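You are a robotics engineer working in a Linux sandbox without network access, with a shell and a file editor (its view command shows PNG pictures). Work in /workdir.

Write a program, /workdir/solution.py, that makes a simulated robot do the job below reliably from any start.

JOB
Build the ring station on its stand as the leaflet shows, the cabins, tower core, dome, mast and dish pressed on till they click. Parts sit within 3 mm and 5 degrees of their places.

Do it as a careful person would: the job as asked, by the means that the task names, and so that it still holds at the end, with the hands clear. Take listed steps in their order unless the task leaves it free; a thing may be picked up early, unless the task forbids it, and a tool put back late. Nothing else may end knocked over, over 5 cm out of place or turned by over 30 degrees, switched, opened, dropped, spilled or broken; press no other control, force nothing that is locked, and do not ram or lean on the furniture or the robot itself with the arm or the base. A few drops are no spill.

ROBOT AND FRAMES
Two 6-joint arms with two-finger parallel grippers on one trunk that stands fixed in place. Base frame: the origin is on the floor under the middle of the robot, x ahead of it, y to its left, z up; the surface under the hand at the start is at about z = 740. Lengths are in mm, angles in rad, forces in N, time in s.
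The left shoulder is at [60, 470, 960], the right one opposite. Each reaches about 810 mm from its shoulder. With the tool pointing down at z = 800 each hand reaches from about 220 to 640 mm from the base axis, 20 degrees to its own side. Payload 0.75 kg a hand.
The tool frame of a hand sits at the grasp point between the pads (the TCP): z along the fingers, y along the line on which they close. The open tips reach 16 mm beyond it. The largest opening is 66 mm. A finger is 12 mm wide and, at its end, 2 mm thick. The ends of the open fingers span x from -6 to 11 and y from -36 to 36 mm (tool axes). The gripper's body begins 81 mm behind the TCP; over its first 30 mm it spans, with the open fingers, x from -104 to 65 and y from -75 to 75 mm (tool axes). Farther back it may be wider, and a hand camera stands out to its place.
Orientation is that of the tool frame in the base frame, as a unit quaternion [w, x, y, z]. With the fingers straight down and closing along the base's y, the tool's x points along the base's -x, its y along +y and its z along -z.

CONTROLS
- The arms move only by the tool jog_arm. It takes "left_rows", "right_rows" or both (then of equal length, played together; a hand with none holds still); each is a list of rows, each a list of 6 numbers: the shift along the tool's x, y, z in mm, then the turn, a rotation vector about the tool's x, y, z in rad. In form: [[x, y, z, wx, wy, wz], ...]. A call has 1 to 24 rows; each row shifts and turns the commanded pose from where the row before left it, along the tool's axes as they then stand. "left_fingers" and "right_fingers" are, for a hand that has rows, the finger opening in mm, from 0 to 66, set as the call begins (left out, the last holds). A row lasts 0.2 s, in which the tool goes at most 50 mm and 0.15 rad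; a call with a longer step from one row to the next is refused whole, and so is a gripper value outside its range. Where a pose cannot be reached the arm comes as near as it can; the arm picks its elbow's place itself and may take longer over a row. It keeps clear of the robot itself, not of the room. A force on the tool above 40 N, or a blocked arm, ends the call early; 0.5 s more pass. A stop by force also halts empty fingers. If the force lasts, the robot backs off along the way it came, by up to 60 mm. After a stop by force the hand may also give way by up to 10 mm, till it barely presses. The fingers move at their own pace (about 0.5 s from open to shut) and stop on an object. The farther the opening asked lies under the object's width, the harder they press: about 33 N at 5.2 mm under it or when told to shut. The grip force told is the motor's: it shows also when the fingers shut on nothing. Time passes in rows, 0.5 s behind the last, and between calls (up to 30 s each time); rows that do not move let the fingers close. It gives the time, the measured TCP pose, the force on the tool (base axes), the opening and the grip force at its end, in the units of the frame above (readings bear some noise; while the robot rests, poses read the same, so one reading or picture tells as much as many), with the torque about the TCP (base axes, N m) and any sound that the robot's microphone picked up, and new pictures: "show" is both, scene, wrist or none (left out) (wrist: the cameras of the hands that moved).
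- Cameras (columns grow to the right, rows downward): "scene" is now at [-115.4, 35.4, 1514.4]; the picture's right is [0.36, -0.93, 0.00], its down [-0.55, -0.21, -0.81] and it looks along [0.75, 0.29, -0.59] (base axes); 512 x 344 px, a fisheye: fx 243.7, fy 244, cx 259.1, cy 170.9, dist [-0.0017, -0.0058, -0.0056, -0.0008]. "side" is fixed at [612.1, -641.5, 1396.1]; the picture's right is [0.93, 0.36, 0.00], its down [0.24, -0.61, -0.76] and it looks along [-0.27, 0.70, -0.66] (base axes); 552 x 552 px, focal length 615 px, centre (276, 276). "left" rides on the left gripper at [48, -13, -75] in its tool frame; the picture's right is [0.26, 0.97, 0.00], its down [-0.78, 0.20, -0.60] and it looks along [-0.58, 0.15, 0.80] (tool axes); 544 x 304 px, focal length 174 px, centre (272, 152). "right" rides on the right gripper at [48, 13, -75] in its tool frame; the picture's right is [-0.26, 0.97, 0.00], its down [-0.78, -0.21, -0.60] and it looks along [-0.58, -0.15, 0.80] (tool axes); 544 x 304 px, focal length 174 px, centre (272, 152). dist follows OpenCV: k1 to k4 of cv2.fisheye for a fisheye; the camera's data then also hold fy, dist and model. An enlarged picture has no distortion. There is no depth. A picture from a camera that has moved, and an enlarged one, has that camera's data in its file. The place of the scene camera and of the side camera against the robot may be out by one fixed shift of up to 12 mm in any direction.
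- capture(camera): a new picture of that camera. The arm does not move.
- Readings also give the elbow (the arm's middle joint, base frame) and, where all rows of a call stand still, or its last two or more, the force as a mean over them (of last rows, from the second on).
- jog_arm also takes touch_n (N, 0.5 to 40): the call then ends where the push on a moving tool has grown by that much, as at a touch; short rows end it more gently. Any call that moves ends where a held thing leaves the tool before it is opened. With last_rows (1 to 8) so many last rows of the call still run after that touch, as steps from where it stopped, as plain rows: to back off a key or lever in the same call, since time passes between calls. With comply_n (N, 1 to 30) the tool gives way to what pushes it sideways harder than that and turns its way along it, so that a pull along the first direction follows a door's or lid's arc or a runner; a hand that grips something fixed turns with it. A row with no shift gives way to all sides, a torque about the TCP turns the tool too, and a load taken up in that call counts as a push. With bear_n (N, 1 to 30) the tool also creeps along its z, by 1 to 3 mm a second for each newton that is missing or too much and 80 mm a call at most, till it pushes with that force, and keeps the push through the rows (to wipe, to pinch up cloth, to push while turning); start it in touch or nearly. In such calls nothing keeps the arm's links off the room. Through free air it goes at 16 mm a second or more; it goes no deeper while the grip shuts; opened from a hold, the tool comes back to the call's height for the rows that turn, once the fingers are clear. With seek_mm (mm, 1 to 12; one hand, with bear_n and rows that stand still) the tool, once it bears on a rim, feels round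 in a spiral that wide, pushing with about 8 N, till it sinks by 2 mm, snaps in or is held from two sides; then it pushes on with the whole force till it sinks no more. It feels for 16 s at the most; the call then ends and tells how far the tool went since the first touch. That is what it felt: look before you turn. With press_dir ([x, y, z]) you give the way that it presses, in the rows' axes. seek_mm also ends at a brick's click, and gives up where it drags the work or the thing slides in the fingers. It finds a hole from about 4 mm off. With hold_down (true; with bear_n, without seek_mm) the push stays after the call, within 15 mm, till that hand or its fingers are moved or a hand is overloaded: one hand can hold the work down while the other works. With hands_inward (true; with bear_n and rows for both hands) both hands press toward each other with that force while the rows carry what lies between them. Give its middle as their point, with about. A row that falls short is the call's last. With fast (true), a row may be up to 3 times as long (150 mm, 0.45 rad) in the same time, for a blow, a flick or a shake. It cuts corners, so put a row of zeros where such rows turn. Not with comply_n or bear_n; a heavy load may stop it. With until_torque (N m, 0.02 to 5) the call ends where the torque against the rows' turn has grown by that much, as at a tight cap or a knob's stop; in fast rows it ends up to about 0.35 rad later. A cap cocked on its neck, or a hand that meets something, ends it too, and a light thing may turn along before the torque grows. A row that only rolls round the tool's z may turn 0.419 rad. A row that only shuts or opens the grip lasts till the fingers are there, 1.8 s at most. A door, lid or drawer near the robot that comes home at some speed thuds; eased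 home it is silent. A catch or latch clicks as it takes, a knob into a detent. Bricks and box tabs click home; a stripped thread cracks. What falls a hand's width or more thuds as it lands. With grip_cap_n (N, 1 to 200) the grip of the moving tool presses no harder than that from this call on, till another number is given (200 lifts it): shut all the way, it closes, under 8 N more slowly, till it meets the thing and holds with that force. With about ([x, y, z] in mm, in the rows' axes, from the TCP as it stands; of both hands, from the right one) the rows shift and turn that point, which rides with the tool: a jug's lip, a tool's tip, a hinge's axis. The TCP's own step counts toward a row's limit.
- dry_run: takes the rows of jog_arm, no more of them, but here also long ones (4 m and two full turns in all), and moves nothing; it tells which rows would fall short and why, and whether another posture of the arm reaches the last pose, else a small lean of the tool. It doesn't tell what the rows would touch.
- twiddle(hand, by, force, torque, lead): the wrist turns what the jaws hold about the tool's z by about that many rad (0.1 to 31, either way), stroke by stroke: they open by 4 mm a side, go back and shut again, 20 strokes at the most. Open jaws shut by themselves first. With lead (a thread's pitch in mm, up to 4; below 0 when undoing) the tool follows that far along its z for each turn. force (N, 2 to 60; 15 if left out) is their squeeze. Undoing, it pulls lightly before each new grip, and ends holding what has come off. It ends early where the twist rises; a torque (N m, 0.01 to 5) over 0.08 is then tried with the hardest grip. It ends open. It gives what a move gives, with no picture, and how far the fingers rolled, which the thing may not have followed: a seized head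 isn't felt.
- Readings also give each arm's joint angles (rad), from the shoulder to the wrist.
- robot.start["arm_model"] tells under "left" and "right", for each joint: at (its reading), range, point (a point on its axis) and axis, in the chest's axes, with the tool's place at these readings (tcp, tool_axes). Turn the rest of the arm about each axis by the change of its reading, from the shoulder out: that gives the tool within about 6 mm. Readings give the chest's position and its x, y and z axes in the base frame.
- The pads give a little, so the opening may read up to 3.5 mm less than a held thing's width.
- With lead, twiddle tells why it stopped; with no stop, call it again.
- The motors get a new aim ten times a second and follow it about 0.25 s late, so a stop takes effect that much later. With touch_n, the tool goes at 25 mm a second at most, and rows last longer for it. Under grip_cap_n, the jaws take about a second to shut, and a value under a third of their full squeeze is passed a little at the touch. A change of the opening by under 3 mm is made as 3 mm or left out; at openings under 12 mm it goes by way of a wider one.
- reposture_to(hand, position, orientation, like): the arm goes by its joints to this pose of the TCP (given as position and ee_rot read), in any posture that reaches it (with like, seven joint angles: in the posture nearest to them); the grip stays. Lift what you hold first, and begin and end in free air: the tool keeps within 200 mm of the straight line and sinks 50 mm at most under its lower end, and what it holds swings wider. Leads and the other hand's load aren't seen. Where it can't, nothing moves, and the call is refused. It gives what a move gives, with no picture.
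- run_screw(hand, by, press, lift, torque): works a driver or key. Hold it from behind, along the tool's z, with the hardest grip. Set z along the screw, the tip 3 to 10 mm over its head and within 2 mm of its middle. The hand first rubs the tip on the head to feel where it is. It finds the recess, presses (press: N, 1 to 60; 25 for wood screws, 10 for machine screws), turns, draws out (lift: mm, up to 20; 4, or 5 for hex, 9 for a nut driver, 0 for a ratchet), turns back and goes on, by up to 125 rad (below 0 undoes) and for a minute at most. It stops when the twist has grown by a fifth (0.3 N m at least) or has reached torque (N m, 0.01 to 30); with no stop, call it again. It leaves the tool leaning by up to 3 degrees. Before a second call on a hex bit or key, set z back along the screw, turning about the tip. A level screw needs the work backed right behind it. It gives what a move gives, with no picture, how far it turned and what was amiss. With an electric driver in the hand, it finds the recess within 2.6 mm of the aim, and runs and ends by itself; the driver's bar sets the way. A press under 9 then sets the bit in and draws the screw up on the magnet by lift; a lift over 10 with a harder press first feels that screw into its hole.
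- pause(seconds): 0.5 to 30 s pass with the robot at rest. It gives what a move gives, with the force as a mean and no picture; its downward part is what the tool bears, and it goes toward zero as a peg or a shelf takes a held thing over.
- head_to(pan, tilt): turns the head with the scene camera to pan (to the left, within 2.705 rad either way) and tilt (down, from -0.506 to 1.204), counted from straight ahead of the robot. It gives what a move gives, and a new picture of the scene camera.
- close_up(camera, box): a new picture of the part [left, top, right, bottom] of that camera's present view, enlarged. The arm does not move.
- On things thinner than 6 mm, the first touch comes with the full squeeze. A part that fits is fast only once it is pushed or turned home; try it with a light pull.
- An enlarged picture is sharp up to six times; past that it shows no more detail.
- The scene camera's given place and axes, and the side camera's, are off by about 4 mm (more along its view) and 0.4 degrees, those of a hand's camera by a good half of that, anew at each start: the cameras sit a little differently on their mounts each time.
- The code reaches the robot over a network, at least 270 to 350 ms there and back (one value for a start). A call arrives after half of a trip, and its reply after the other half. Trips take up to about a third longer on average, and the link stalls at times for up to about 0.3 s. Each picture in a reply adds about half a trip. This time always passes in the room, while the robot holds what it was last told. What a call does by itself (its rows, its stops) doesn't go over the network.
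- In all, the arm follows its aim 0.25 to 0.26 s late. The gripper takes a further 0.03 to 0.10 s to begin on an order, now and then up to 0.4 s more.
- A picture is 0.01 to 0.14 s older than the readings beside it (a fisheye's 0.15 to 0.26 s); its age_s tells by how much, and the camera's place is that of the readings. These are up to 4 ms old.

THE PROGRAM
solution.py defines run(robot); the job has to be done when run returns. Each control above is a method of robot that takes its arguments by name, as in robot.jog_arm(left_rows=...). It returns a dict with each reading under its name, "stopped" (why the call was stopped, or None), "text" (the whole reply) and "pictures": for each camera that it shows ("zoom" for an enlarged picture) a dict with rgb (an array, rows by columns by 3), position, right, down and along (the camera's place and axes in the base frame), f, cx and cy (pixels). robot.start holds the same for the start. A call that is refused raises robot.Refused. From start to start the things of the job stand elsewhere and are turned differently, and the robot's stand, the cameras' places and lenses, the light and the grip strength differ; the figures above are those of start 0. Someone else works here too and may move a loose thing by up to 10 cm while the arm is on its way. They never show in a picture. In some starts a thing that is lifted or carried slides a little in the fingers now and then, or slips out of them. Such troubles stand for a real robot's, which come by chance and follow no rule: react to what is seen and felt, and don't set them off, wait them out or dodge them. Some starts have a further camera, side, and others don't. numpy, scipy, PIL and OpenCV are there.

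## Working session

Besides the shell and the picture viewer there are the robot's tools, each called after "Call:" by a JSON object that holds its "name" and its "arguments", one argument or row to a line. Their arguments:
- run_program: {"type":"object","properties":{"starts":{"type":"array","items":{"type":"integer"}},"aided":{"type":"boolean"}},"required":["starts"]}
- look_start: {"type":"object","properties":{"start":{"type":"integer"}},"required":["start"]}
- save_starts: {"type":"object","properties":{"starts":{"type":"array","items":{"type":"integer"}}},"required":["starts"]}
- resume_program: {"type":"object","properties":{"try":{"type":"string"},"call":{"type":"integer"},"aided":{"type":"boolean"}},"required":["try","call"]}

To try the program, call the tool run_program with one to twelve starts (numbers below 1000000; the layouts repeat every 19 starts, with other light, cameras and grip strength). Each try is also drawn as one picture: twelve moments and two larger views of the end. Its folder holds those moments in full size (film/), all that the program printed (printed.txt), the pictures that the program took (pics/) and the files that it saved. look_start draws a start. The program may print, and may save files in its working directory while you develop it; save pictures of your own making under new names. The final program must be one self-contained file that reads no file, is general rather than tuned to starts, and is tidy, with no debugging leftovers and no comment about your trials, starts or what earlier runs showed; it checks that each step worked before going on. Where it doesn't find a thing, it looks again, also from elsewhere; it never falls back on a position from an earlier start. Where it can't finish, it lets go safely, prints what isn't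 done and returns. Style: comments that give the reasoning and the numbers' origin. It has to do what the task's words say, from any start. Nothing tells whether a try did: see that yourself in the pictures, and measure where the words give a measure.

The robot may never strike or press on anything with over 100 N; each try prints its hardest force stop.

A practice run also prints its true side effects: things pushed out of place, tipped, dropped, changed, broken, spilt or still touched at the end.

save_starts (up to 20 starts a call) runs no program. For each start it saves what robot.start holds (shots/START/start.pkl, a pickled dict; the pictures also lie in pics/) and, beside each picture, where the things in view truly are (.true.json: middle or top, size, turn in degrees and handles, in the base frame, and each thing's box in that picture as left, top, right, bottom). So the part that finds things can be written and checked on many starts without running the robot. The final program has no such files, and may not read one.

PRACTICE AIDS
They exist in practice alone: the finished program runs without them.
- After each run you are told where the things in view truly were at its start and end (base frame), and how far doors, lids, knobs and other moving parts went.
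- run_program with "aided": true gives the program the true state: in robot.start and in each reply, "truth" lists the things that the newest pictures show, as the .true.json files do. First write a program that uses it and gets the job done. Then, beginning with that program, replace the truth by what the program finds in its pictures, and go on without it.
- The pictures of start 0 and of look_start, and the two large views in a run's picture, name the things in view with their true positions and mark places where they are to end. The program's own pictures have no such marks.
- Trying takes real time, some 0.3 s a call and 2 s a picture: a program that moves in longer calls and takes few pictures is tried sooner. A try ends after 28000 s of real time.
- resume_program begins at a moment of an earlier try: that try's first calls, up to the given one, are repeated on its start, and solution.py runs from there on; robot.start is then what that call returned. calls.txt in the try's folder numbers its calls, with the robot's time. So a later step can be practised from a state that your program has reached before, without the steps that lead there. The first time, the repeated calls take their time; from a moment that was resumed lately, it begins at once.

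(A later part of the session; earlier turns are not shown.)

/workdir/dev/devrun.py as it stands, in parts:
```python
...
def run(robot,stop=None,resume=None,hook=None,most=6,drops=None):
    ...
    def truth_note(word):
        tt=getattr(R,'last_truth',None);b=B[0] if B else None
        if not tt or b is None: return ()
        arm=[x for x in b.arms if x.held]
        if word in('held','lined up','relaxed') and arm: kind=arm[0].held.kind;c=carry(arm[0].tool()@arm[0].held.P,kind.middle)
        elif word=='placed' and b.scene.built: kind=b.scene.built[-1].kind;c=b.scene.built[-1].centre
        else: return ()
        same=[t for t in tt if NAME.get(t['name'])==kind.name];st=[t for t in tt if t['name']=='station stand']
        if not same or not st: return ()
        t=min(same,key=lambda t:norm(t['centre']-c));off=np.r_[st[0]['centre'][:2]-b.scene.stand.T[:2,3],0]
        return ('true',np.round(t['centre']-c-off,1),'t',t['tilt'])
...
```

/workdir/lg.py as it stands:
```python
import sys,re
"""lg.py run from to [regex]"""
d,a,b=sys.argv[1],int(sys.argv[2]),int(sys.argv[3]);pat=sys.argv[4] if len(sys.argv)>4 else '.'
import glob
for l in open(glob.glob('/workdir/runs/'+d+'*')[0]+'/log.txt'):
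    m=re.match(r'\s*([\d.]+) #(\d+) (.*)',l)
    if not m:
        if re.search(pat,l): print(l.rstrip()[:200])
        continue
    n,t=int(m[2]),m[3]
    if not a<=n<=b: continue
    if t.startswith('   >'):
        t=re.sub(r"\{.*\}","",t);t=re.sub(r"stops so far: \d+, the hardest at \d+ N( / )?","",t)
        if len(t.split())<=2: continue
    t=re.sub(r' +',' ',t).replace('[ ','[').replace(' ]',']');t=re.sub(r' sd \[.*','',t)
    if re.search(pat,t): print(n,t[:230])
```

Call:
{"name": "run_program", "arguments": {
  "starts": [10,11,12,13,14,15,16,17,18]
}}

```text
start 10: the program ran to its end; ended at 176 s after 96 calls; force stops 0; side effects: st arc0 is still touched; picture: runs/038_start10/film.png
truly, at the start (base frame, mm): station stand middle [517.0, -56.0, 773.0], turned -168.0 degrees; ring segment middle [550.0, 226.0, 750.0], turned -90.0 degrees; cabin middle [546.0, 112.0, 754.0], turned -90.0 degrees; ring segment middle [492.0, 226.0, 750.0], turned -90.0 degrees; cabin middle [482.0, 112.0, 754.0], turned -90.0 degrees; ring segment middle [434.0, 226.0, 750.0], turned -90.0 degrees; cabin middle [418.0, 112.0, 754.0], turned -90.0 degrees; ring segment middle [376.0, 226.0, 750.0], turned -90.0 degrees; cabin middle [357.0, 134.0, 754.0], turned 33.0 degrees; deck ring middle [420.0, -327.0, 750.0], turned -10.0 degrees; solar panel middle [538.0, -262.0, 785.0], turned -92.0 degrees; solar panel middle [535.0, -352.0, 785.0], turned -92.0 degrees; tower core middle [355.0, -273.0, 759.0], turned 91.0 degrees; dome middle [343.0, -222.0, 756.0], turned 95.0 degrees; mast middle [422.0, -228.0, 751.0], turned -3.0 degrees; radar dish middle [341.0, -375.0, 754.0], turned 156.0 degrees
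truly, at the end (base frame, mm): station stand middle [517.0, -56.0, 773.0], turned -168.0 degrees; ring segment middle [550.0, 226.0, 784.0], turned -91.0 degrees; cabin middle [546.0, 112.0, 754.0], turned -90.0 degrees; ring segment middle [492.0, 226.0, 750.0], turned -90.0 degrees; cabin middle [482.0, 112.0, 754.0], turned -90.0 degrees; ring segment middle [434.0, 226.0, 750.0], turned -90.0 degrees; cabin middle [418.0, 112.0, 754.0], turned -90.0 degrees; ring segment middle [376.0, 226.0, 750.0], turned -90.0 degrees; cabin middle [357.0, 134.0, 754.0], turned 33.0 degrees; deck ring middle [420.0, -327.0, 750.0], turned -10.0 degrees; solar panel middle [538.0, -262.0, 785.0], turned -92.0 degrees; solar panel middle [535.0, -352.0, 785.0], turned -92.0 degrees; tower core middle [355.0, -273.0, 759.0], turned 91.0 degrees; dome middle [343.0, -222.0, 756.0], turned 95.0 degrees; mast middle [422.0, -228.0, 751.0], turned -3.0 degrees; radar dish middle [341.0, -375.0, 754.0], turned 156.0 degrees
atch < .7 or play < 1 else None)    #DEBUG
    ~~~^^^^^^^^^^^^^^^^^^^^^^^^^^^^^^^^^^^^^^^^^^^^^^^^^^^^^^^^^^^^^^^^^^^^^^^^^^^^^^^^^^^^^^^^^^^^^^^^^^^^^^^^^^^^^^^^^^^^^^^^^^^^^^^^^^^^^^^^^^^^^^^^^^^^^^^^^^^^^^^^^^^^^^^^^^^^^^^^^^^^^^^^^^^^^^^^^^^^^^^^^^^^
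  File "/workdir/dev/devrun.py", line 29, in say
    R.say(*a,*truth_note(a[0]))
              ~~~~~~~~~~^^^^^^
  File "/workdir/dev/devrun.py", line 19, in truth_note
    same=[t for t in tt if NAME.get(t['name'])==kind.name];st=[t for t in tt if t['name']=='station stand']
                     ^^
TypeError: 'function' object is not iterable

start 11: the program ran to its end; ended at 179 s after 95 calls; force stops 0; side effects: st arc1 is still touched; picture: runs/038_start11/film.png
truly, at the start (base frame, mm): station stand middle [418.0, -61.0, 773.0], turned -15.0 degrees; ring segment middle [609.0, 189.0, 745.0], turned 63.0 degrees; cabin middle [493.0, 228.0, 754.0], turned 106.0 degrees; ring segment middle [438.0, 237.0, 750.0], turned -89.0 degrees; cabin middle [470.0, 108.0, 754.0], turned 169.0 degrees; ring segment middle [380.0, 236.0, 750.0], turned -89.0 degrees; cabin middle [365.0, 121.0, 754.0], turned -89.0 degrees; ring segment middle [322.0, 235.0, 750.0], turned -89.0 degrees; cabin middle [301.0, 121.0, 754.0], turned -89.0 degrees; deck ring middle [421.0, -349.0, 750.0], turned 79.0 degrees; solar panel middle [496.0, -245.0, 785.0], turned -90.0 degrees; solar panel middle [496.0, -335.0, 785.0], turned -90.0 degrees; tower core middle [415.0, -214.0, 759.0], turned -53.0 degrees; dome middle [298.0, -267.0, 756.0], turned 57.0 degrees; mast middle [415.0, -274.0, 751.0], turned 134.0 degrees; radar dish middle [319.0, -341.0, 754.0], turned -33.0 degrees
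truly, at the end (base frame, mm): station stand middle [418.0, -61.0, 773.0], turned -15.0 degrees; ring segment middle [609.0, 189.0, 745.0], turned 63.0 degrees; cabin middle [493.0, 228.0, 754.0], turned 106.0 degrees; ring segment middle [437.0, 236.0, 785.0], turned -89.0 degrees; cabin middle [470.0, 108.0, 754.0], turned 169.0 degrees; ring segment middle [380.0, 236.0, 750.0], turned -89.0 degrees; cabin middle [365.0, 121.0, 754.0], turned -89.0 degrees; ring segment middle [322.0, 235.0, 750.0], turned -89.0 degrees; cabin middle [301.0, 121.0, 754.0], turned -89.0 degrees; deck ring middle [421.0, -349.0, 750.0], turned 79.0 degrees; solar panel middle [496.0, -245.0, 785.0], turned -90.0 degrees; solar panel middle [496.0, -335.0, 785.0], turned -90.0 degrees; tower core middle [415.0, -214.0, 759.0], turned -53.0 degrees; dome middle [298.0, -267.0, 756.0], turned 57.0 degrees; mast middle [415.0, -274.0, 751.0], turned 134.0 degrees; radar dish middle [319.0, -341.0, 754.0], turned -33.0 degrees
atch < .7 or play < 1 else None)    #DEBUG
    ~~~^^^^^^^^^^^^^^^^^^^^^^^^^^^^^^^^^^^^^^^^^^^^^^^^^^^^^^^^^^^^^^^^^^^^^^^^^^^^^^^^^^^^^^^^^^^^^^^^^^^^^^^^^^^^^^^^^^^^^^^^^^^^^^^^^^^^^^^^^^^^^^^^^^^^^^^^^^^^^^^^^^^^^^^^^^^^^^^^^^^^^^^^^^^^^^^^^^^^^^^^^^^^
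  File "/workdir/dev/devrun.py", line 29, in say
    R.say(*a,*truth_note(a[0]))
              ~~~~~~~~~~^^^^^^
  File "/workdir/dev/devrun.py", line 19, in truth_note
    same=[t for t in tt if NAME.get(t['name'])==kind.name];st=[t for t in tt if t['name']=='station stand']
                     ^^
TypeError: 'function' object is not iterable

start 12: the program ran to its end; ended at 173 s after 94 calls; force stops 0; side effects: st arc1 is still touched; picture: runs/038_start12/film.png
truly, at the start (base frame, mm): station stand middle [486.0, -4.0, 773.0], turned 0.0 degrees; ring segment middle [554.0, 273.0, 750.0], turned -90.0 degrees; cabin middle [548.0, 180.0, 754.0], turned 67.0 degrees; ring segment middle [496.0, 273.0, 750.0], turned -90.0 degrees; cabin middle [486.0, 159.0, 754.0], turned -90.0 degrees; ring segment middle [438.0, 273.0, 750.0], turned -90.0 degrees; cabin middle [422.0, 158.0, 754.0], turned -90.0 degrees; ring segment middle [380.0, 272.0, 750.0], turned -90.0 degrees; cabin middle [358.0, 158.0, 754.0], turned -90.0 degrees; deck ring middle [467.0, -295.0, 750.0], turned -85.0 degrees; solar panel middle [533.0, -202.0, 785.0], turned -85.0 degrees; solar panel middle [541.0, -292.0, 785.0], turned -85.0 degrees; tower core middle [482.0, -218.0, 759.0], turned -123.0 degrees; dome middle [330.0, -203.0, 756.0], turned -97.0 degrees; mast middle [552.0, -138.0, 751.0], turned 113.0 degrees; radar dish middle [351.0, -291.0, 754.0], turned -136.0 degrees
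truly, at the end (base frame, mm): station stand middle [486.0, -4.0, 773.0], turned 0.0 degrees; ring segment middle [554.0, 273.0, 750.0], turned -90.0 degrees; cabin middle [548.0, 180.0, 754.0], turned 67.0 degrees; ring segment middle [495.0, 271.0, 786.0], turned -92.0 degrees; cabin middle [486.0, 159.0, 754.0], turned -90.0 degrees; ring segment middle [438.0, 273.0, 750.0], turned -90.0 degrees; cabin middle [422.0, 158.0, 754.0], turned -90.0 degrees; ring segment middle [380.0, 272.0, 750.0], turned -90.0 degrees; cabin middle [358.0, 158.0, 754.0], turned -90.0 degrees; deck ring middle [467.0, -295.0, 750.0], turned -85.0 degrees; solar panel middle [533.0, -202.0, 785.0], turned -85.0 degrees; solar panel middle [541.0, -292.0, 785.0], turned -85.0 degrees; tower core middle [482.0, -218.0, 759.0], turned -123.0 degrees; dome middle [330.0, -203.0, 756.0], turned -97.0 degrees; mast middle [552.0, -138.0, 751.0], turned 113.0 degrees; radar dish middle [351.0, -291.0, 754.0], turned -136.0 degrees
atch < .7 or play < 1 else None)    #DEBUG
    ~~~^^^^^^^^^^^^^^^^^^^^^^^^^^^^^^^^^^^^^^^^^^^^^^^^^^^^^^^^^^^^^^^^^^^^^^^^^^^^^^^^^^^^^^^^^^^^^^^^^^^^^^^^^^^^^^^^^^^^^^^^^^^^^^^^^^^^^^^^^^^^^^^^^^^^^^^^^^^^^^^^^^^^^^^^^^^^^^^^^^^^^^^^^^^^^^^^^^^^^^^^^^^^
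  File "/workdir/dev/devrun.py", line 29, in say
    R.say(*a,*truth_note(a[0]))
              ~~~~~~~~~~^^^^^^
  File "/workdir/dev/devrun.py", line 19, in truth_note
    same=[t for t in tt if NAME.get(t['name'])==kind.name];st=[t for t in tt if t['name']=='station stand']
                     ^^
TypeError: 'function' object is not iterable

start 13: the program ran to its end; ended at 186 s after 98 calls; force stops 0; side effects: st arc0 is still touched; picture: runs/038_start13/film.png
truly, at the start (base frame, mm): station stand middle [477.0, -59.0, 773.0], turned -92.0 degrees; ring segment middle [550.0, 242.0, 750.0], turned -93.0 degrees; cabin middle [540.0, 129.0, 754.0], turned -93.0 degrees; ring segment middle [492.0, 246.0, 750.0], turned -93.0 degrees; cabin middle [476.0, 132.0, 754.0], turned -93.0 degrees; ring segment middle [435.0, 249.0, 750.0], turned -93.0 degrees; cabin middle [412.0, 136.0, 754.0], turned -93.0 degrees; ring segment middle [377.0, 252.0, 750.0], turned -93.0 degrees; cabin middle [329.0, 195.0, 754.0], turned -10.0 degrees; deck ring middle [472.0, -332.0, 750.0], turned -90.0 degrees; solar panel middle [546.0, -245.0, 785.0], turned -90.0 degrees; solar panel middle [546.0, -335.0, 785.0], turned -90.0 degrees; tower core middle [501.0, -265.0, 759.0], turned 129.0 degrees; dome middle [410.0, -254.0, 756.0], turned -109.0 degrees; mast middle [277.0, -368.0, 746.0], turned 131.0 degrees; radar dish middle [346.0, -334.0, 754.0], turned 56.0 degrees
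truly, at the end (base frame, mm): station stand middle [477.0, -59.0, 773.0], turned -92.0 degrees; ring segment middle [550.0, 242.0, 785.0], turned -94.0 degrees; cabin middle [540.0, 129.0, 754.0], turned -93.0 degrees; ring segment middle [492.0, 246.0, 750.0], turned -93.0 degrees; cabin middle [476.0, 132.0, 754.0], turned -93.0 degrees; ring segment middle [435.0, 249.0, 750.0], turned -93.0 degrees; cabin middle [412.0, 136.0, 754.0], turned -93.0 degrees; ring segment middle [377.0, 252.0, 750.0], turned -93.0 degrees; cabin middle [329.0, 195.0, 754.0], turned -10.0 degrees; deck ring middle [472.0, -332.0, 750.0], turned -90.0 degrees; solar panel middle [546.0, -245.0, 785.0], turned -90.0 degrees; solar panel middle [546.0, -335.0, 785.0], turned -90.0 degrees; tower core middle [501.0, -265.0, 759.0], turned 129.0 degrees; dome middle [410.0, -254.0, 756.0], turned -109.0 degrees; mast middle [277.0, -368.0, 746.0], turned 131.0 degrees; radar dish middle [346.0, -334.0, 754.0], turned 56.0 degrees
atch < .7 or play < 1 else None)    #DEBUG
    ~~~^^^^^^^^^^^^^^^^^^^^^^^^^^^^^^^^^^^^^^^^^^^^^^^^^^^^^^^^^^^^^^^^^^^^^^^^^^^^^^^^^^^^^^^^^^^^^^^^^^^^^^^^^^^^^^^^^^^^^^^^^^^^^^^^^^^^^^^^^^^^^^^^^^^^^^^^^^^^^^^^^^^^^^^^^^^^^^^^^^^^^^^^^^^^^^^^^^^^^^^^^^^^
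  File "/workdir/dev/devrun.py", line 29, in say
    R.say(*a,*truth_note(a[0]))
              ~~~~~~~~~~^^^^^^
  File "/workdir/dev/devrun.py", line 19, in truth_note
    same=[t for t in tt if NAME.get(t['name'])==kind.name];st=[t for t in tt if t['name']=='station stand']
                     ^^
TypeError: 'function' object is not iterable

start 14: the program ran to its end; ended at 182 s after 96 calls; force stops 0; side effects: st arc2 is still touched; picture: runs/038_start14/film.png
truly, at the start (base frame, mm): station stand middle [477.0, -56.0, 773.0], turned -84.0 degrees; ring segment middle [608.0, 238.0, 750.0], turned -94.0 degrees; cabin middle [596.0, 125.0, 754.0], turned -94.0 degrees; ring segment middle [550.0, 242.0, 750.0], turned -94.0 degrees; cabin middle [532.0, 129.0, 754.0], turned -94.0 degrees; ring segment middle [492.0, 246.0, 750.0], turned -94.0 degrees; cabin middle [468.0, 133.0, 754.0], turned -94.0 degrees; ring segment middle [408.0, 271.0, 750.0], turned 51.0 degrees; cabin middle [415.0, 183.0, 754.0], turned -83.0 degrees; deck ring middle [522.0, -332.0, 750.0], turned -90.0 degrees; solar panel middle [596.0, -245.0, 785.0], turned -90.0 degrees; solar panel middle [596.0, -335.0, 785.0], turned -90.0 degrees; tower core middle [523.0, -269.0, 759.0], turned 91.0 degrees; dome middle [453.0, -283.0, 756.0], turned -16.0 degrees; mast middle [438.0, -407.0, 746.0], turned -132.0 degrees; radar dish middle [361.0, -319.0, 749.0], turned -50.0 degrees
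truly, at the end (base frame, mm): station stand middle [477.0, -56.0, 773.0], turned -84.0 degrees; ring segment middle [608.0, 238.0, 750.0], turned -94.0 degrees; cabin middle [596.0, 125.0, 754.0], turned -94.0 degrees; ring segment middle [550.0, 242.0, 750.0], turned -94.0 degrees; cabin middle [532.0, 129.0, 754.0], turned -94.0 degrees; ring segment middle [492.0, 244.0, 786.0], turned -94.0 degrees; cabin middle [468.0, 133.0, 754.0], turned -94.0 degrees; ring segment middle [408.0, 271.0, 750.0], turned 51.0 degrees; cabin middle [415.0, 183.0, 754.0], turned -83.0 degrees; deck ring middle [522.0, -332.0, 750.0], turned -90.0 degrees; solar panel middle [596.0, -245.0, 785.0], turned -90.0 degrees; solar panel middle [596.0, -335.0, 785.0], turned -90.0 degrees; tower core middle [523.0, -269.0, 759.0], turned 91.0 degrees; dome middle [453.0, -283.0, 756.0], turned -16.0 degrees; mast middle [438.0, -407.0, 746.0], turned -132.0 degrees; radar dish middle [361.0, -319.0, 749.0], turned -50.0 degrees
atch < .7 or play < 1 else None)    #DEBUG
    ~~~^^^^^^^^^^^^^^^^^^^^^^^^^^^^^^^^^^^^^^^^^^^^^^^^^^^^^^^^^^^^^^^^^^^^^^^^^^^^^^^^^^^^^^^^^^^^^^^^^^^^^^^^^^^^^^^^^^^^^^^^^^^^^^^^^^^^^^^^^^^^^^^^^^^^^^^^^^^^^^^^^^^^^^^^^^^^^^^^^^^^^^^^^^^^^^^^^^^^^^^^^^^^
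  File "/workdir/dev/devrun.py", line 29, in say
    R.say(*a,*truth_note(a[0]))
              ~~~~~~~~~~^^^^^^
  File "/workdir/dev/devrun.py", line 19, in truth_note
    same=[t for t in tt if NAME.get(t['name'])==kind.name];st=[t for t in tt if t['name']=='station stand']
                     ^^
TypeError: 'function' object is not iterable

start 15: the program ran to its end; ended at 179 s after 94 calls; force stops 0; side effects: st arc0 is still touched; picture: runs/038_start15/film.png
truly, at the start (base frame, mm): station stand middle [429.0, -14.0, 773.0], turned -92.0 degrees; ring segment middle [551.0, 294.0, 750.0], turned -90.0 degrees; cabin middle [548.0, 180.0, 754.0], turned -90.0 degrees; ring segment middle [493.0, 293.0, 750.0], turned -90.0 degrees; cabin middle [484.0, 179.0, 754.0], turned -90.0 degrees; ring segment middle [435.0, 293.0, 750.0], turned -90.0 degrees; cabin middle [420.0, 179.0, 754.0], turned -90.0 degrees; ring segment middle [377.0, 292.0, 750.0], turned -90.0 degrees; cabin middle [334.0, 187.0, 754.0], turned 31.0 degrees; deck ring middle [484.0, -293.0, 750.0], turned -72.0 degrees; solar panel middle [540.0, -196.0, 785.0], turned -92.0 degrees; solar panel middle [537.0, -286.0, 785.0], turned -92.0 degrees; tower core middle [507.0, -197.0, 759.0], turned -48.0 degrees; dome middle [428.0, -194.0, 756.0], turned -127.0 degrees; mast middle [379.0, -266.0, 751.0], turned 143.0 degrees; radar dish middle [341.0, -345.0, 749.0], turned 17.0 degrees
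truly, at the end (base frame, mm): station stand middle [429.0, -14.0, 773.0], turned -92.0 degrees; ring segment middle [552.0, 294.0, 785.0], turned -90.0 degrees; cabin middle [548.0, 180.0, 754.0], turned -90.0 degrees; ring segment middle [493.0, 293.0, 750.0], turned -90.0 degrees; cabin middle [484.0, 179.0, 754.0], turned -90.0 degrees; ring segment middle [435.0, 293.0, 750.0], turned -90.0 degrees; cabin middle [420.0, 179.0, 754.0], turned -90.0 degrees; ring segment middle [377.0, 292.0, 750.0], turned -90.0 degrees; cabin middle [334.0, 187.0, 754.0], turned 31.0 degrees; deck ring middle [484.0, -293.0, 750.0], turned -72.0 degrees; solar panel middle [540.0, -196.0, 785.0], turned -92.0 degrees; solar panel middle [537.0, -286.0, 785.0], turned -92.0 degrees; tower core middle [507.0, -197.0, 759.0], turned -48.0 degrees; dome middle [428.0, -194.0, 756.0], turned -127.0 degrees; mast middle [379.0, -266.0, 751.0], turned 143.0 degrees; radar dish middle [341.0, -345.0, 749.0], turned 17.0 degrees
atch < .7 or play < 1 else None)    #DEBUG
    ~~~^^^^^^^^^^^^^^^^^^^^^^^^^^^^^^^^^^^^^^^^^^^^^^^^^^^^^^^^^^^^^^^^^^^^^^^^^^^^^^^^^^^^^^^^^^^^^^^^^^^^^^^^^^^^^^^^^^^^^^^^^^^^^^^^^^^^^^^^^^^^^^^^^^^^^^^^^^^^^^^^^^^^^^^^^^^^^^^^^^^^^^^^^^^^^^^^^^^^^^^^^^^^
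  File "/workdir/dev/devrun.py", line 29, in say
    R.say(*a,*truth_note(a[0]))
              ~~~~~~~~~~^^^^^^
  File "/workdir/dev/devrun.py", line 19, in truth_note
    same=[t for t in tt if NAME.get(t['name'])==kind.name];st=[t for t in tt if t['name']=='station stand']
                     ^^
TypeError: 'function' object is not iterable

start 16: the program ran to its end; ended at 191 s after 99 calls; force stops 0; side effects: st arc1 is still touched; picture: runs/038_start16/film.png
truly, at the start (base frame, mm): station stand middle [501.0, 41.0, 773.0], turned -94.0 degrees; ring segment middle [725.0, 335.0, 745.0], turned 97.0 degrees; cabin middle [596.0, 212.0, 754.0], turned -90.0 degrees; ring segment middle [542.0, 326.0, 750.0], turned -90.0 degrees; cabin middle [532.0, 212.0, 754.0], turned -90.0 degrees; ring segment middle [484.0, 326.0, 750.0], turned -90.0 degrees; cabin middle [468.0, 212.0, 754.0], turned -90.0 degrees; ring segment middle [386.0, 324.0, 750.0], turned 87.0 degrees; cabin middle [404.0, 212.0, 754.0], turned -90.0 degrees; deck ring middle [522.0, -232.0, 750.0], turned -90.0 degrees; solar panel middle [596.0, -145.0, 785.0], turned -90.0 degrees; solar panel middle [596.0, -235.0, 785.0], turned -90.0 degrees; tower core middle [480.0, -139.0, 759.0], turned -151.0 degrees; dome middle [554.0, -140.0, 756.0], turned -125.0 degrees; mast middle [437.0, -158.0, 751.0], turned -147.0 degrees; radar dish middle [381.0, -260.0, 754.0], turned -1.0 degrees
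truly, at the end (base frame, mm): station stand middle [501.0, 41.0, 773.0], turned -94.0 degrees; ring segment middle [725.0, 335.0, 745.0], turned 97.0 degrees; cabin middle [596.0, 212.0, 754.0], turned -90.0 degrees; ring segment middle [544.0, 325.0, 785.0], turned -89.0 degrees; cabin middle [532.0, 212.0, 754.0], turned -90.0 degrees; ring segment middle [484.0, 326.0, 750.0], turned -90.0 degrees; cabin middle [468.0, 212.0, 754.0], turned -90.0 degrees; ring segment middle [386.0, 324.0, 750.0], turned 87.0 degrees; cabin middle [404.0, 212.0, 754.0], turned -90.0 degrees; deck ring middle [522.0, -232.0, 750.0], turned -90.0 degrees; solar panel middle [596.0, -145.0, 785.0], turned -90.0 degrees; solar panel middle [596.0, -235.0, 785.0], turned -90.0 degrees; tower core middle [480.0, -139.0, 759.0], turned -151.0 degrees; dome middle [554.0, -140.0, 756.0], turned -125.0 degrees; mast middle [437.0, -158.0, 751.0], turned -147.0 degrees; radar dish middle [381.0, -260.0, 754.0], turned -1.0 degrees
atch < .7 or play < 1 else None)    #DEBUG
    ~~~^^^^^^^^^^^^^^^^^^^^^^^^^^^^^^^^^^^^^^^^^^^^^^^^^^^^^^^^^^^^^^^^^^^^^^^^^^^^^^^^^^^^^^^^^^^^^^^^^^^^^^^^^^^^^^^^^^^^^^^^^^^^^^^^^^^^^^^^^^^^^^^^^^^^^^^^^^^^^^^^^^^^^^^^^^^^^^^^^^^^^^^^^^^^^^^^^^^^^^^^^^^^
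  File "/workdir/dev/devrun.py", line 29, in say
    R.say(*a,*truth_note(a[0]))
              ~~~~~~~~~~^^^^^^
  File "/workdir/dev/devrun.py", line 19, in truth_note
    same=[t for t in tt if NAME.get(t['name'])==kind.name];st=[t for t in tt if t['name']=='station stand']
                     ^^
TypeError: 'function' object is not iterable

start 17: the program ran to its end; ended at 183 s after 95 calls; force stops 0; side effects: st arc3 is still touched; picture: runs/038_start17/film.png
truly, at the start (base frame, mm): station stand middle [518.0, -54.0, 773.0], turned -89.0 degrees; ring segment middle [600.0, 226.0, 750.0], turned -90.0 degrees; cabin middle [596.0, 112.0, 754.0], turned -90.0 degrees; ring segment middle [542.0, 226.0, 750.0], turned -90.0 degrees; cabin middle [532.0, 112.0, 754.0], turned -90.0 degrees; ring segment middle [484.0, 226.0, 750.0], turned -90.0 degrees; cabin middle [468.0, 112.0, 754.0], turned -90.0 degrees; ring segment middle [428.0, 238.0, 750.0], turned 99.0 degrees; cabin middle [394.0, 150.0, 754.0], turned -70.0 degrees; deck ring middle [458.0, -313.0, 750.0], turned -115.0 degrees; solar panel middle [596.0, -245.0, 785.0], turned -90.0 degrees; solar panel middle [596.0, -335.0, 785.0], turned -90.0 degrees; tower core middle [391.0, -295.0, 759.0], turned 21.0 degrees; dome middle [430.0, -232.0, 756.0], turned -90.0 degrees; mast middle [430.0, -192.0, 754.0], turned -178.0 degrees; radar dish middle [349.0, -229.0, 751.0], turned 107.0 degrees
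truly, at the end (base frame, mm): station stand middle [518.0, -54.0, 773.0], turned -89.0 degrees; ring segment middle [600.0, 226.0, 750.0], turned -90.0 degrees; cabin middle [596.0, 112.0, 754.0], turned -90.0 degrees; ring segment middle [542.0, 226.0, 750.0], turned -90.0 degrees; cabin middle [532.0, 112.0, 754.0], turned -90.0 degrees; ring segment middle [484.0, 226.0, 750.0], turned -90.0 degrees; cabin middle [468.0, 112.0, 754.0], turned -90.0 degrees; ring segment middle [429.0, 237.0, 785.0], turned 98.0 degrees; cabin middle [394.0, 150.0, 754.0], turned -70.0 degrees; deck ring middle [458.0, -313.0, 750.0], turned -115.0 degrees; solar panel middle [596.0, -245.0, 785.0], turned -90.0 degrees; solar panel middle [596.0, -335.0, 785.0], turned -90.0 degrees; tower core middle [391.0, -295.0, 759.0], turned 21.0 degrees; dome middle [430.0, -232.0, 756.0], turned -90.0 degrees; mast middle [430.0, -192.0, 754.0], turned -178.0 degrees; radar dish middle [349.0, -229.0, 751.0], turned 107.0 degrees
atch < .7 or play < 1 else None)    #DEBUG
    ~~~^^^^^^^^^^^^^^^^^^^^^^^^^^^^^^^^^^^^^^^^^^^^^^^^^^^^^^^^^^^^^^^^^^^^^^^^^^^^^^^^^^^^^^^^^^^^^^^^^^^^^^^^^^^^^^^^^^^^^^^^^^^^^^^^^^^^^^^^^^^^^^^^^^^^^^^^^^^^^^^^^^^^^^^^^^^^^^^^^^^^^^^^^^^^^^^^^^^^^^^^^^^^
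  File "/workdir/dev/devrun.py", line 29, in say
    R.say(*a,*truth_note(a[0]))
              ~~~~~~~~~~^^^^^^
  File "/workdir/dev/devrun.py", line 19, in truth_note
    same=[t for t in tt if NAME.get(t['name'])==kind.name];st=[t for t in tt if t['name']=='station stand']
                     ^^
TypeError: 'function' object is not iterable

start 18: the program ran to its end; ended at 179 s after 97 calls; force stops 0; side effects: st arc2 is still touched; picture: runs/038_start18/film.png
truly, at the start (base frame, mm): station stand middle [489.0, 4.0, 773.0], turned -91.0 degrees; ring segment middle [600.0, 276.0, 750.0], turned -90.0 degrees; cabin middle [596.0, 162.0, 754.0], turned -90.0 degrees; ring segment middle [540.0, 294.0, 750.0], turned -97.0 degrees; cabin middle [532.0, 162.0, 754.0], turned -90.0 degrees; ring segment middle [484.0, 276.0, 750.0], turned -90.0 degrees; cabin middle [468.0, 162.0, 754.0], turned -90.0 degrees; ring segment middle [426.0, 276.0, 750.0], turned -90.0 degrees; cabin middle [381.0, 148.0, 754.0], turned -164.0 degrees; deck ring middle [490.0, -291.0, 750.0], turned 58.0 degrees; solar panel middle [596.0, -189.0, 785.0], turned -91.0 degrees; solar panel middle [595.0, -279.0, 785.0], turned -91.0 degrees; tower core middle [476.0, -194.0, 759.0], turned -139.0 degrees; dome middle [543.0, -204.0, 756.0], turned -180.0 degrees; mast middle [414.0, -303.0, 751.0], turned -154.0 degrees; radar dish middle [360.0, -248.0, 749.0], turned 32.0 degrees
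truly, at the end (base frame, mm): station stand middle [489.0, 4.0, 773.0], turned -91.0 degrees; ring segment middle [600.0, 276.0, 750.0], turned -90.0 degrees; cabin middle [596.0, 162.0, 754.0], turned -90.0 degrees; ring segment middle [540.0, 294.0, 750.0], turned -97.0 degrees; cabin middle [532.0, 162.0, 754.0], turned -90.0 degrees; ring segment middle [484.0, 276.0, 785.0], turned -90.0 degrees; cabin middle [468.0, 162.0, 754.0], turned -90.0 degrees; ring segment middle [426.0, 276.0, 750.0], turned -90.0 degrees; cabin middle [381.0, 148.0, 754.0], turned -164.0 degrees; deck ring middle [490.0, -291.0, 750.0], turned 58.0 degrees; solar panel middle [596.0, -189.0, 785.0], turned -91.0 degrees; solar panel middle [595.0, -279.0, 785.0], turned -91.0 degrees; tower core middle [476.0, -194.0, 759.0], turned -139.0 degrees; dome middle [543.0, -204.0, 756.0], turned -180.0 degrees; mast middle [414.0, -303.0, 751.0], turned -154.0 degrees; radar dish middle [360.0, -248.0, 749.0], turned 32.0 degrees
atch < .7 or play < 1 else None)    #DEBUG
    ~~~^^^^^^^^^^^^^^^^^^^^^^^^^^^^^^^^^^^^^^^^^^^^^^^^^^^^^^^^^^^^^^^^^^^^^^^^^^^^^^^^^^^^^^^^^^^^^^^^^^^^^^^^^^^^^^^^^^^^^^^^^^^^^^^^^^^^^^^^^^^^^^^^^^^^^^^^^^^^^^^^^^^^^^^^^^^^^^^^^^^^^^^^^^^^^^^^^^^^^^^^^^^^
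  File "/workdir/dev/devrun.py", line 29, in say
    R.say(*a,*truth_note(a[0]))
              ~~~~~~~~~~^^^^^^
  File "/workdir/dev/devrun.py", line 19, in truth_note
    same=[t for t in tt if NAME.get(t['name'])==kind.name];st=[t for t in tt if t['name']=='station stand']
                     ^^
TypeError: 'function' object is not iterable
```

```bash
cd /workdir; for s in 10 11 12 13 14 15 16 17 18; do echo == $s; python3 lg.py 038_start$s 0 2900 'TROUBLE|fallen|undone|Error|pop|thud|end cpu' | cut -c1-170 | head -20; done
```

```text
== 10
    else: b.build();b.finish();print(b.undone());R.say('undone',b.undone())
TypeError: 'function' object is not iterable
96 end cpu 22 mem 295
== 11
    else: b.build();b.finish();print(b.undone());R.say('undone',b.undone())
TypeError: 'function' object is not iterable
95 end cpu 20 mem 297
== 12
    else: b.build();b.finish();print(b.undone());R.say('undone',b.undone())
TypeError: 'function' object is not iterable
94 end cpu 20 mem 302
== 13
    else: b.build();b.finish();print(b.undone());R.say('undone',b.undone())
TypeError: 'function' object is not iterable
98 end cpu 22 mem 291
== 14
    else: b.build();b.finish();print(b.undone());R.say('undone',b.undone())
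TypeError: 'function' object is not iterable
96 end cpu 23 mem 303
== 15
    else: b.build();b.finish();print(b.undone());R.say('undone',b.undone())
TypeError: 'function' object is not iterable
94 end cpu 26 mem 292
== 16
    else: b.build();b.finish();print(b.undone());R.say('undone',b.undone())
TypeError: 'function' object is not iterable
99 end cpu 25 mem 292
== 17
    else: b.build();b.finish();print(b.undone());R.say('undone',b.undone())
TypeError: 'function' object is not iterable
95 end cpu 26 mem 283
== 18
    else: b.build();b.finish();print(b.undone());R.say('undone',b.undone())
TypeError: 'function' object is not iterable
97 end cpu 20 mem 287
```

```bash
cd /workdir; sed -i "s/getattr(R,'last_truth',None)/R.__dict__.get('last_truth')/g" dev/devrun.py; cat rec.py dev/rec.py 2>/dev/null | head -40
```

```text
"""dev only: wraps the robot, logs calls to calls.log, keeps the last truth"""
import numpy as np, time, pickle, os
class Rec:
    def __init__(s,robot):
        s.r=robot;s.start=robot.start;s.Refused=robot.Refused;s.truth={};s.f=open('log.txt','a');s.t=0;s.n=0;s.take(robot.start)
    def take(s,r):
        if r.get('truth'): s.last_truth=r['truth']
        s.t=r.get('time_s',s.t)
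    def say(s,*a):
        print('%6.1f #%d'%(s.t,s.n),*a,file=s.f,flush=True)
    def __getattr__(s,name):
        fn=getattr(s.r,name)
        def call(**k):
            r=fn(**k);s.n+=1;s.take(r)
            if name!='close_up':
                ex=[l for l in r['text'].split('\n') if not l.startswith(('left joints','right joints','left_','right_','time_s','chest','head pan')) and l.strip()]
                if ex: s.say('   >',name,{a:b for a,b in k.items() if 'rows' not in a and a!='show'},' / '.join(ex)[:400])
            return r
        return call
```

Call:
{"name": "run_program", "arguments": {
  "starts": [29]
}}

```text
start 29: the program ran to its end; ended at 1655 s after 1162 calls; force stops 0; side effects: none; picture: runs/039_start29/film.png
truly, at the start (base frame, mm): station stand middle [517.0, -56.0, 773.0], turned -168.0 degrees; ring segment middle [550.0, 226.0, 750.0], turned -90.0 degrees; cabin middle [546.0, 112.0, 754.0], turned -90.0 degrees; ring segment middle [492.0, 226.0, 750.0], turned -90.0 degrees; cabin middle [482.0, 112.0, 754.0], turned -90.0 degrees; ring segment middle [434.0, 226.0, 750.0], turned -90.0 degrees; cabin middle [418.0, 112.0, 754.0], turned -90.0 degrees; ring segment middle [376.0, 226.0, 750.0], turned -90.0 degrees; cabin middle [357.0, 134.0, 754.0], turned 33.0 degrees; deck ring middle [420.0, -327.0, 750.0], turned -10.0 degrees; solar panel middle [538.0, -262.0, 785.0], turned -92.0 degrees; solar panel middle [535.0, -352.0, 785.0], turned -92.0 degrees; tower core middle [355.0, -273.0, 759.0], turned 91.0 degrees; dome middle [343.0, -222.0, 756.0], turned 95.0 degrees; mast middle [422.0, -228.0, 751.0], turned -3.0 degrees; radar dish middle [341.0, -375.0, 754.0], turned 156.0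 degrees
truly, at the end (base frame, mm): station stand middle [491.0, -37.0, 773.0], turned -170.0 degrees; ring segment middle [532.0, 22.0, 793.0], turned -35.0 degrees; cabin middle [570.0, -23.0, 807.0], turned 11.0 degrees; ring segment middle [550.0, -79.0, 793.0], turned -125.0 degrees; cabin middle [412.0, -51.0, 807.0], turned -170.0 degrees; ring segment middle [432.0, 4.0, 793.0], turned 55.0 degrees; cabin middle [505.0, -116.0, 807.0], turned -79.0 degrees; ring segment middle [450.0, -97.0, 793.0], turned 145.0 degrees; cabin middle [477.0, 42.0, 807.0], turned -80.0 degrees; deck ring middle [491.0, -37.0, 837.0], turned -79.0 degrees; solar panel middle [538.0, -30.0, 827.0], turned -170.0 degrees; solar panel middle [444.0, -45.0, 827.0], turned 10.0 degrees; tower core middle [491.0, -37.0, 820.0], turned -92.0 degrees; dome middle [491.0, -37.0, 854.0], turned -129.0 degrees; mast middle [491.0, -37.0, 877.0], turned -102.0 degrees; radar dish middle [491.0, -37.0, 900.0], turned 72.0 degrees
[]
```

```bash
cd /workdir; for s in 29; do echo == $s; python3 lg.py 039_start$s 0 2900 'TROUBLE|fallen|undone|Error|pop|thud|end cpu' | cut -c1-170 | head -20; done
```

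```text
== 29
296 TROUBLE the segment would not go on
455 TROUBLE the segment would not go on
1162 undone []
1162 end cpu 83 mem 301
```

```bash
cd /workdir; python3 lg.py 039_start29 0 300 'calibrate|stand moved|checkpoint|pick|lined|miss|pushed|placed|TROUBLE|lowered|held' | cut -c1-190 | awk 'NR<=16 || /checkpoint segment 2/{f=1} f||NR<=16' | head -100
```

```text
16 calibrate left match 0.74 [2.1 -10.19 -0.05 -0.02 -0.03 -1.45]
19 calibrate left match 0.72 [1.06 -1.48 2.17 -0.05 -0.44 0.12]
22 calibrate left match 0.72 [0.83 0.58 -0.92 0.1 0.1 0.04]
26 calibrate left match 0.74 [-0.24 -0.41 0.39 -0.17 0.04 -0.05]
29 calibrate left match 0.76 [-0.13 0.07 0.19 0.02 -0.08 -0.09]
32 calibrate left match 0.65 [1.02 -0.24 0.05 0.12 -0.57 0.03]
35 calibrate left match 0.71 [-0.63 -0.16 -0.31 -0.06 0.22 -0.16]
38 stand moved [-0.48 -0.15 0. 0. 0. 0.] [-0.38 -0.07 0.11 -0.22 -0.34 1.02] [-0.75 0.19 0.78] [14.27 -7.23 -5.26] [1.21 -0.58 0.93]
44 calibrate right match 0.69 [-7.55 3.46 1.71 -2.27 -1.66 3.15]
47 calibrate right match 0.69 [2.16 -0.91 -0.52 -0. -0.59 -0.13]
50 calibrate right match 0.75 [0.59 -0.05 -0.64 -0.61 -0.1 -0.02]
53 calibrate right match 0.72 [1.22 1.37 1.5 0.71 -0.4 -0.29]
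56 calibrate right match 0.70 [-0.24 -0.47 -0.45 -0.08 -0.14 0.1]
59 calibrate right match 0.71 [0.47 -0.22 -0.07 0.06 -0.49 0.22]
62 calibrate right match 0.72 [0.25 0.16 0.25 -0. -0.28 -0.15]
65 stand moved [-0.05 -0.04 0. 0. 0. -0.] [-0.8 0.05 -0.39 2.52 0.7 1.32] [-0.52 0.05 0.98] [9.82 -10.48 -5.26] [-2.28 -2.01 -0.6]
79 == checkpoint segment 0 cpu 17
85 pick left segment cost 2.0 lean 28 width 17 skew [0. 0. 0.] [558.12 239.4 748.65] 
95 held match 0.91 n 374 [0.33 0.02 -0.01 -0.57 0.5 0.82]
99 held match 0.89 n 383 [-0.12 0.24 0.02 -0.38 -0.18 0.41]
106 held match 0.88 n 476 [0.02 0.03 -0.13 -0.15 -0.29 0.04]
106 miss [0.59 -0.85 0.15 -0.31 -0.4 0.01]
110 lined up [0.29 -0.62 0.11 -0.21 -0.35 0.01]
111 lowered 20.0 [0.32 -0.52 -19.19 -0.23 -0.39 0.05] [-8.1 8.1 2.9]
112 lowered 17.5 [-0.12 0.17 -18.22 -0.09 -0.27 0.12] [-5.1 5.7 3.]
113 lowered 14.5 [-0.15 1.29 -18.12 0.13 -0.11 0.26] [0.9 -2.6 7.6]
114 pushed 3 [1.27 -0.06 -13.23 0.12 -0.43 -0.38] [-3.5 3.2 3.3]
115 lowered 11.0 [-0.03 0.25 -11.5 0.17 -0.23 -0.09] [-2.3 2. 2.4]
116 lowered 7.0 [-0.19 0.26 -8.09 0.15 -0.27 -0.04] [-2.1 1.6 2.8]
117 lowered 3.0 [-0.43 0.33 -3.88 0.19 -0.28 -0.13] [-2. 1.6 2.9]
118 lowered 0.5 [-0.63 0.68 -1.62 0.21 -0.18 -0.09] [0.2 -0.2 3.1]
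123 placed segment match 0.96 n 460 [-0.32 -0.3 0.55 0.4 0.03 -0.27]
123 == checkpoint segment 1 cpu 22
127 pick left segment cost 2.8 lean 34 width 17 skew [0. 0. 0.] [438.77 256.6 749.94] 
139 held match 0.91 n 242 [-1.28 1.13 0.39 -1.75 0.6 -2.26]
143 held match 0.92 n 242 [0.17 0.17 -0.28 -0.86 -0.11 -0.31]
150 held match 0.90 n 291 [-0.1 -0. 0.16 0.09 0.05 0.01]
150 miss [0.26 -1.41 0.93 -0.91 -0.38 0.05]
154 lined up [-0.33 0.98 -0.73 0.05 0.1 0.12]
155 lowered 20.0 [-0.38 0.19 -20.85 -0.14 -0.13 -0.2] [-3.7 3.2 3.1]
156 lowered 17.5 [0.11 0.3 -19.22 -0.22 -0.2 -0.2] [-2.9 2.7 4.3]
157 lowered 14.5 [-0.01 0.76 -19.03 -0.09 0. 0.05] [-6.8 6.9 6.3]
158 pushed 3 [0.35 0.58 -18.24 -0.08 0. 0.22] [0.5 -1.3 5.5]
159 pushed 6 [0.64 0.04 -12.93 -0.2 0.35 0.35] [3.3 -4.2 3.7]
160 lowered 11.0 [0. 0.13 -11.42 -0.2 0.27 0.4] [-8.7 7.5 2.5]
161 lowered 7.0 [-0.27 0.03 -10.08 -0.18 0.15 0.36] [-7.4 6.6 5.6]
162 lowered 3.0 [-0.08 0.37 -9.04 -0.1 0.13 0.45] [-3.7 5.4 8.7]
163 lowered 0.5 [-0.45 0.55 -8.36 -0.01 0.18 0.4] [-6. 7.4 10.7]
164 pushed 5 [-0.32 0.26 -6.81 0.18 0.3 0.44] [6.8 -4.7 9.8]
165 pushed 10 [-0.35 0.55 -5.92 0.27 0.45 0.44] [6.4 -4.7 13.3]
171 held match 0.92 n 291 [0.02 -0.04 -0.12 0.16 -0.25 0.12]
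171 miss [0.29 -0.91 10.27 -1.35 0.74 0.51]
175 lined up [0.73 -0.29 0.78 -0.26 -0.38 0.08]
176 lowered 20.0 [0.07 -0.42 -18.49 -0.28 -0.17 0.22] [0.6 0. 2.6]
177 lowered 17.5 [-0.5 0.43 -18.48 -0.08 0.06 0.17] [1.6 0.2 3.]
178 lowered 14.5 [-0.53 0.73 -17.8 0.09 0.05 0.21] [-2.4 3.8 4.6]
179 pushed 3 [-0.46 0.85 -17.38 0.39 -0.23 -0.09] [2.9 -0.5 8.3]
180 pushed 6 [-0.6 0.96 -17.28 0.52 -0.04 -0.12] [5.6 -4.4 11.8]
190 held match 0.93 n 292 [-0.05 0.14 0.05 0.1 0.07 -0.26]
190 miss [-0.93 -0.42 -2.21 -0.24 -0.1 -0.19]
194 lined up [-0.58 0.36 -0.87 -0.08 -0.01 -0.05]
195 lowered 20.0 [-0.15 -0.04 -20.03 -0.29 -0.12 0.04] [-6.2 6.8 3.3]
196 lowered 17.5 [-0.42 0.14 -19.95 -0.24 0.16 0.33] [2. 0.5 5.5]
197 lowered 14.5 [-0.31 0.34 -18.99 0.31 0.02 0.14] [-7.3 9.2 9.]
198 pushed 3 [-0.01 0.2 -18.43 0.43 -0.09 0.14] [4.7 -2.3 10.1]
199 pushed 6 [0.54 -1.09 -16.36 0.17 -0.21 0.15] [4.2 -2.6 3.2]
205 held match 0.93 n 292 [0.03 -0.06 0.06 -0.07 0.44 0.04]
205 miss [0.37 -0.19 1.16 -0.08 -0.48 -0.02]
207 lined up [0.08 -0.16 -0.27 -0.06 -0.34 0.16]
208 lowered 20.0 [-1.19 0.98 -21.32 0.32 0.13 0.21] [1.9 -1.6 3.6]
209 lowered 17.5 [0.28 0.11 -18.83 -0.01 -0.48 -0.03] [-4.4 2.4 2.4]
210 lowered 14.5 [0.87 1.17 -16.02 0.06 -0.36 0.17] [-6.9 5.8 4.1]
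211 pushed 3 [0.73 1.24 -14.25 0.12 -0.03 0.35] [0.8 -2.1 2.7]
212 lowered 11.0 [-0.28 0.1 -12.34 0.15 -0.02 0.27] [-4.9 4.7 4.1]
213 lowered 7.0 [-0.28 0.29 -9.54 0.17 -0.02 0.33] [-6.3 4.6 5.8]
214 lowered 3.0 [-0.47 0.5 -8.4 0.33 -0.07 0.33] [-5.2 6.9 9.9]
215 lowered 0.5 [-0.59 0.6 -7.56 0.44 -0.19 0.27] [-9.3 10.4 11.4]
216 pushed 5 [-0.48 0.56 -6.63 0.3 0.02 0.32] [3.6 -0.8 10.4]
217 pushed 10 [-0.59 0.34 -5.7 0.16 0.13 0.26] [1.1 0.1 11.9]
227 held match 0.93 n 290 [0.06 0.06 -0.19 -0.17 -0.42 -0.09]
227 miss [0.15 -1.06 -0.84 -0.82 -0.5 -0.11]
231 lined up [0.09 -0.02 0.7 -0.24 -0.23 0.18]
232 lowered 20.0 [-0.43 0.28 -20.41 -0.17 -0.05 0.03] [-5.2 5. 4.3]
233 lowered 17.5 [-0.48 0.3 -20.42 -0.16 0.01 0.12] [-2. 2. 4.7]
234 lowered 14.5 [-0.79 0.72 -20.23 0.11 -0.16 0.02] [-7.9 9.4 8.2]
235 pushed 3 [-0.81 1.35 -19.38 0.67 -0.04 -0.15] [2.6 -1. 9.8]
236 pushed 6 [-0.57 1.19 -19.48 0.56 -0.21 -0.37] [-5.3 5.5 10.6]
242 held match 0.91 n 291 [-0.02 -0.04 0.13 0.19 0.52 0.1]
242 miss [-0.92 -0.38 -1.43 0.12 0.15 -0.24]
246 lined up [0.15 -0.05 -0.34 0.36 0.2 0.11]
247 lowered 20.0 [-1.39 1.07 -22.71 0.75 0.67 0.13] [0.7 -0.1 2.5]
248 lowered 17.5 [-0.53 0.45 -18.55 0.47 0.31 -0.01] [-6.5 5.2 2.3]
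249 lowered 14.5 [-0.19 -0.1 -15.93 0.28 0.13 0.23] [-8.5 8.7 3.9]
250 pushed 3 [-0.53 -0.15 -14. 0.18 0.29 0.29] [2.5 -2. 3.1]
251 lowered 11.0 [-0.01 -0.12 -11.42 0.07 0.28 0.33] [-7.1 7. 3.5]
252 lowered 7.0 [-0.26 0.15 -9.61 0.15 0.26 0.29] [-7. 8. 5.9]
253 lowered 3.0 [-0.3 0.5 -8.46 0.27 0.2 0.33] [-9.3 10.1 10.1]
254 lowered 0.5 [-0.37 0.59 -7.97 0.32 0.18 0.34] [-6.3 7.6 10.1]
255 pushed 5 [-0.36 0.29 -7.25 0.27 0.13 0.33] [-2.2 3.5 7.4]
256 pushed 10 [-0.34 0.25 -6.45 0.3 0.29 0.3] [2.6 -2.6 12.4]
```

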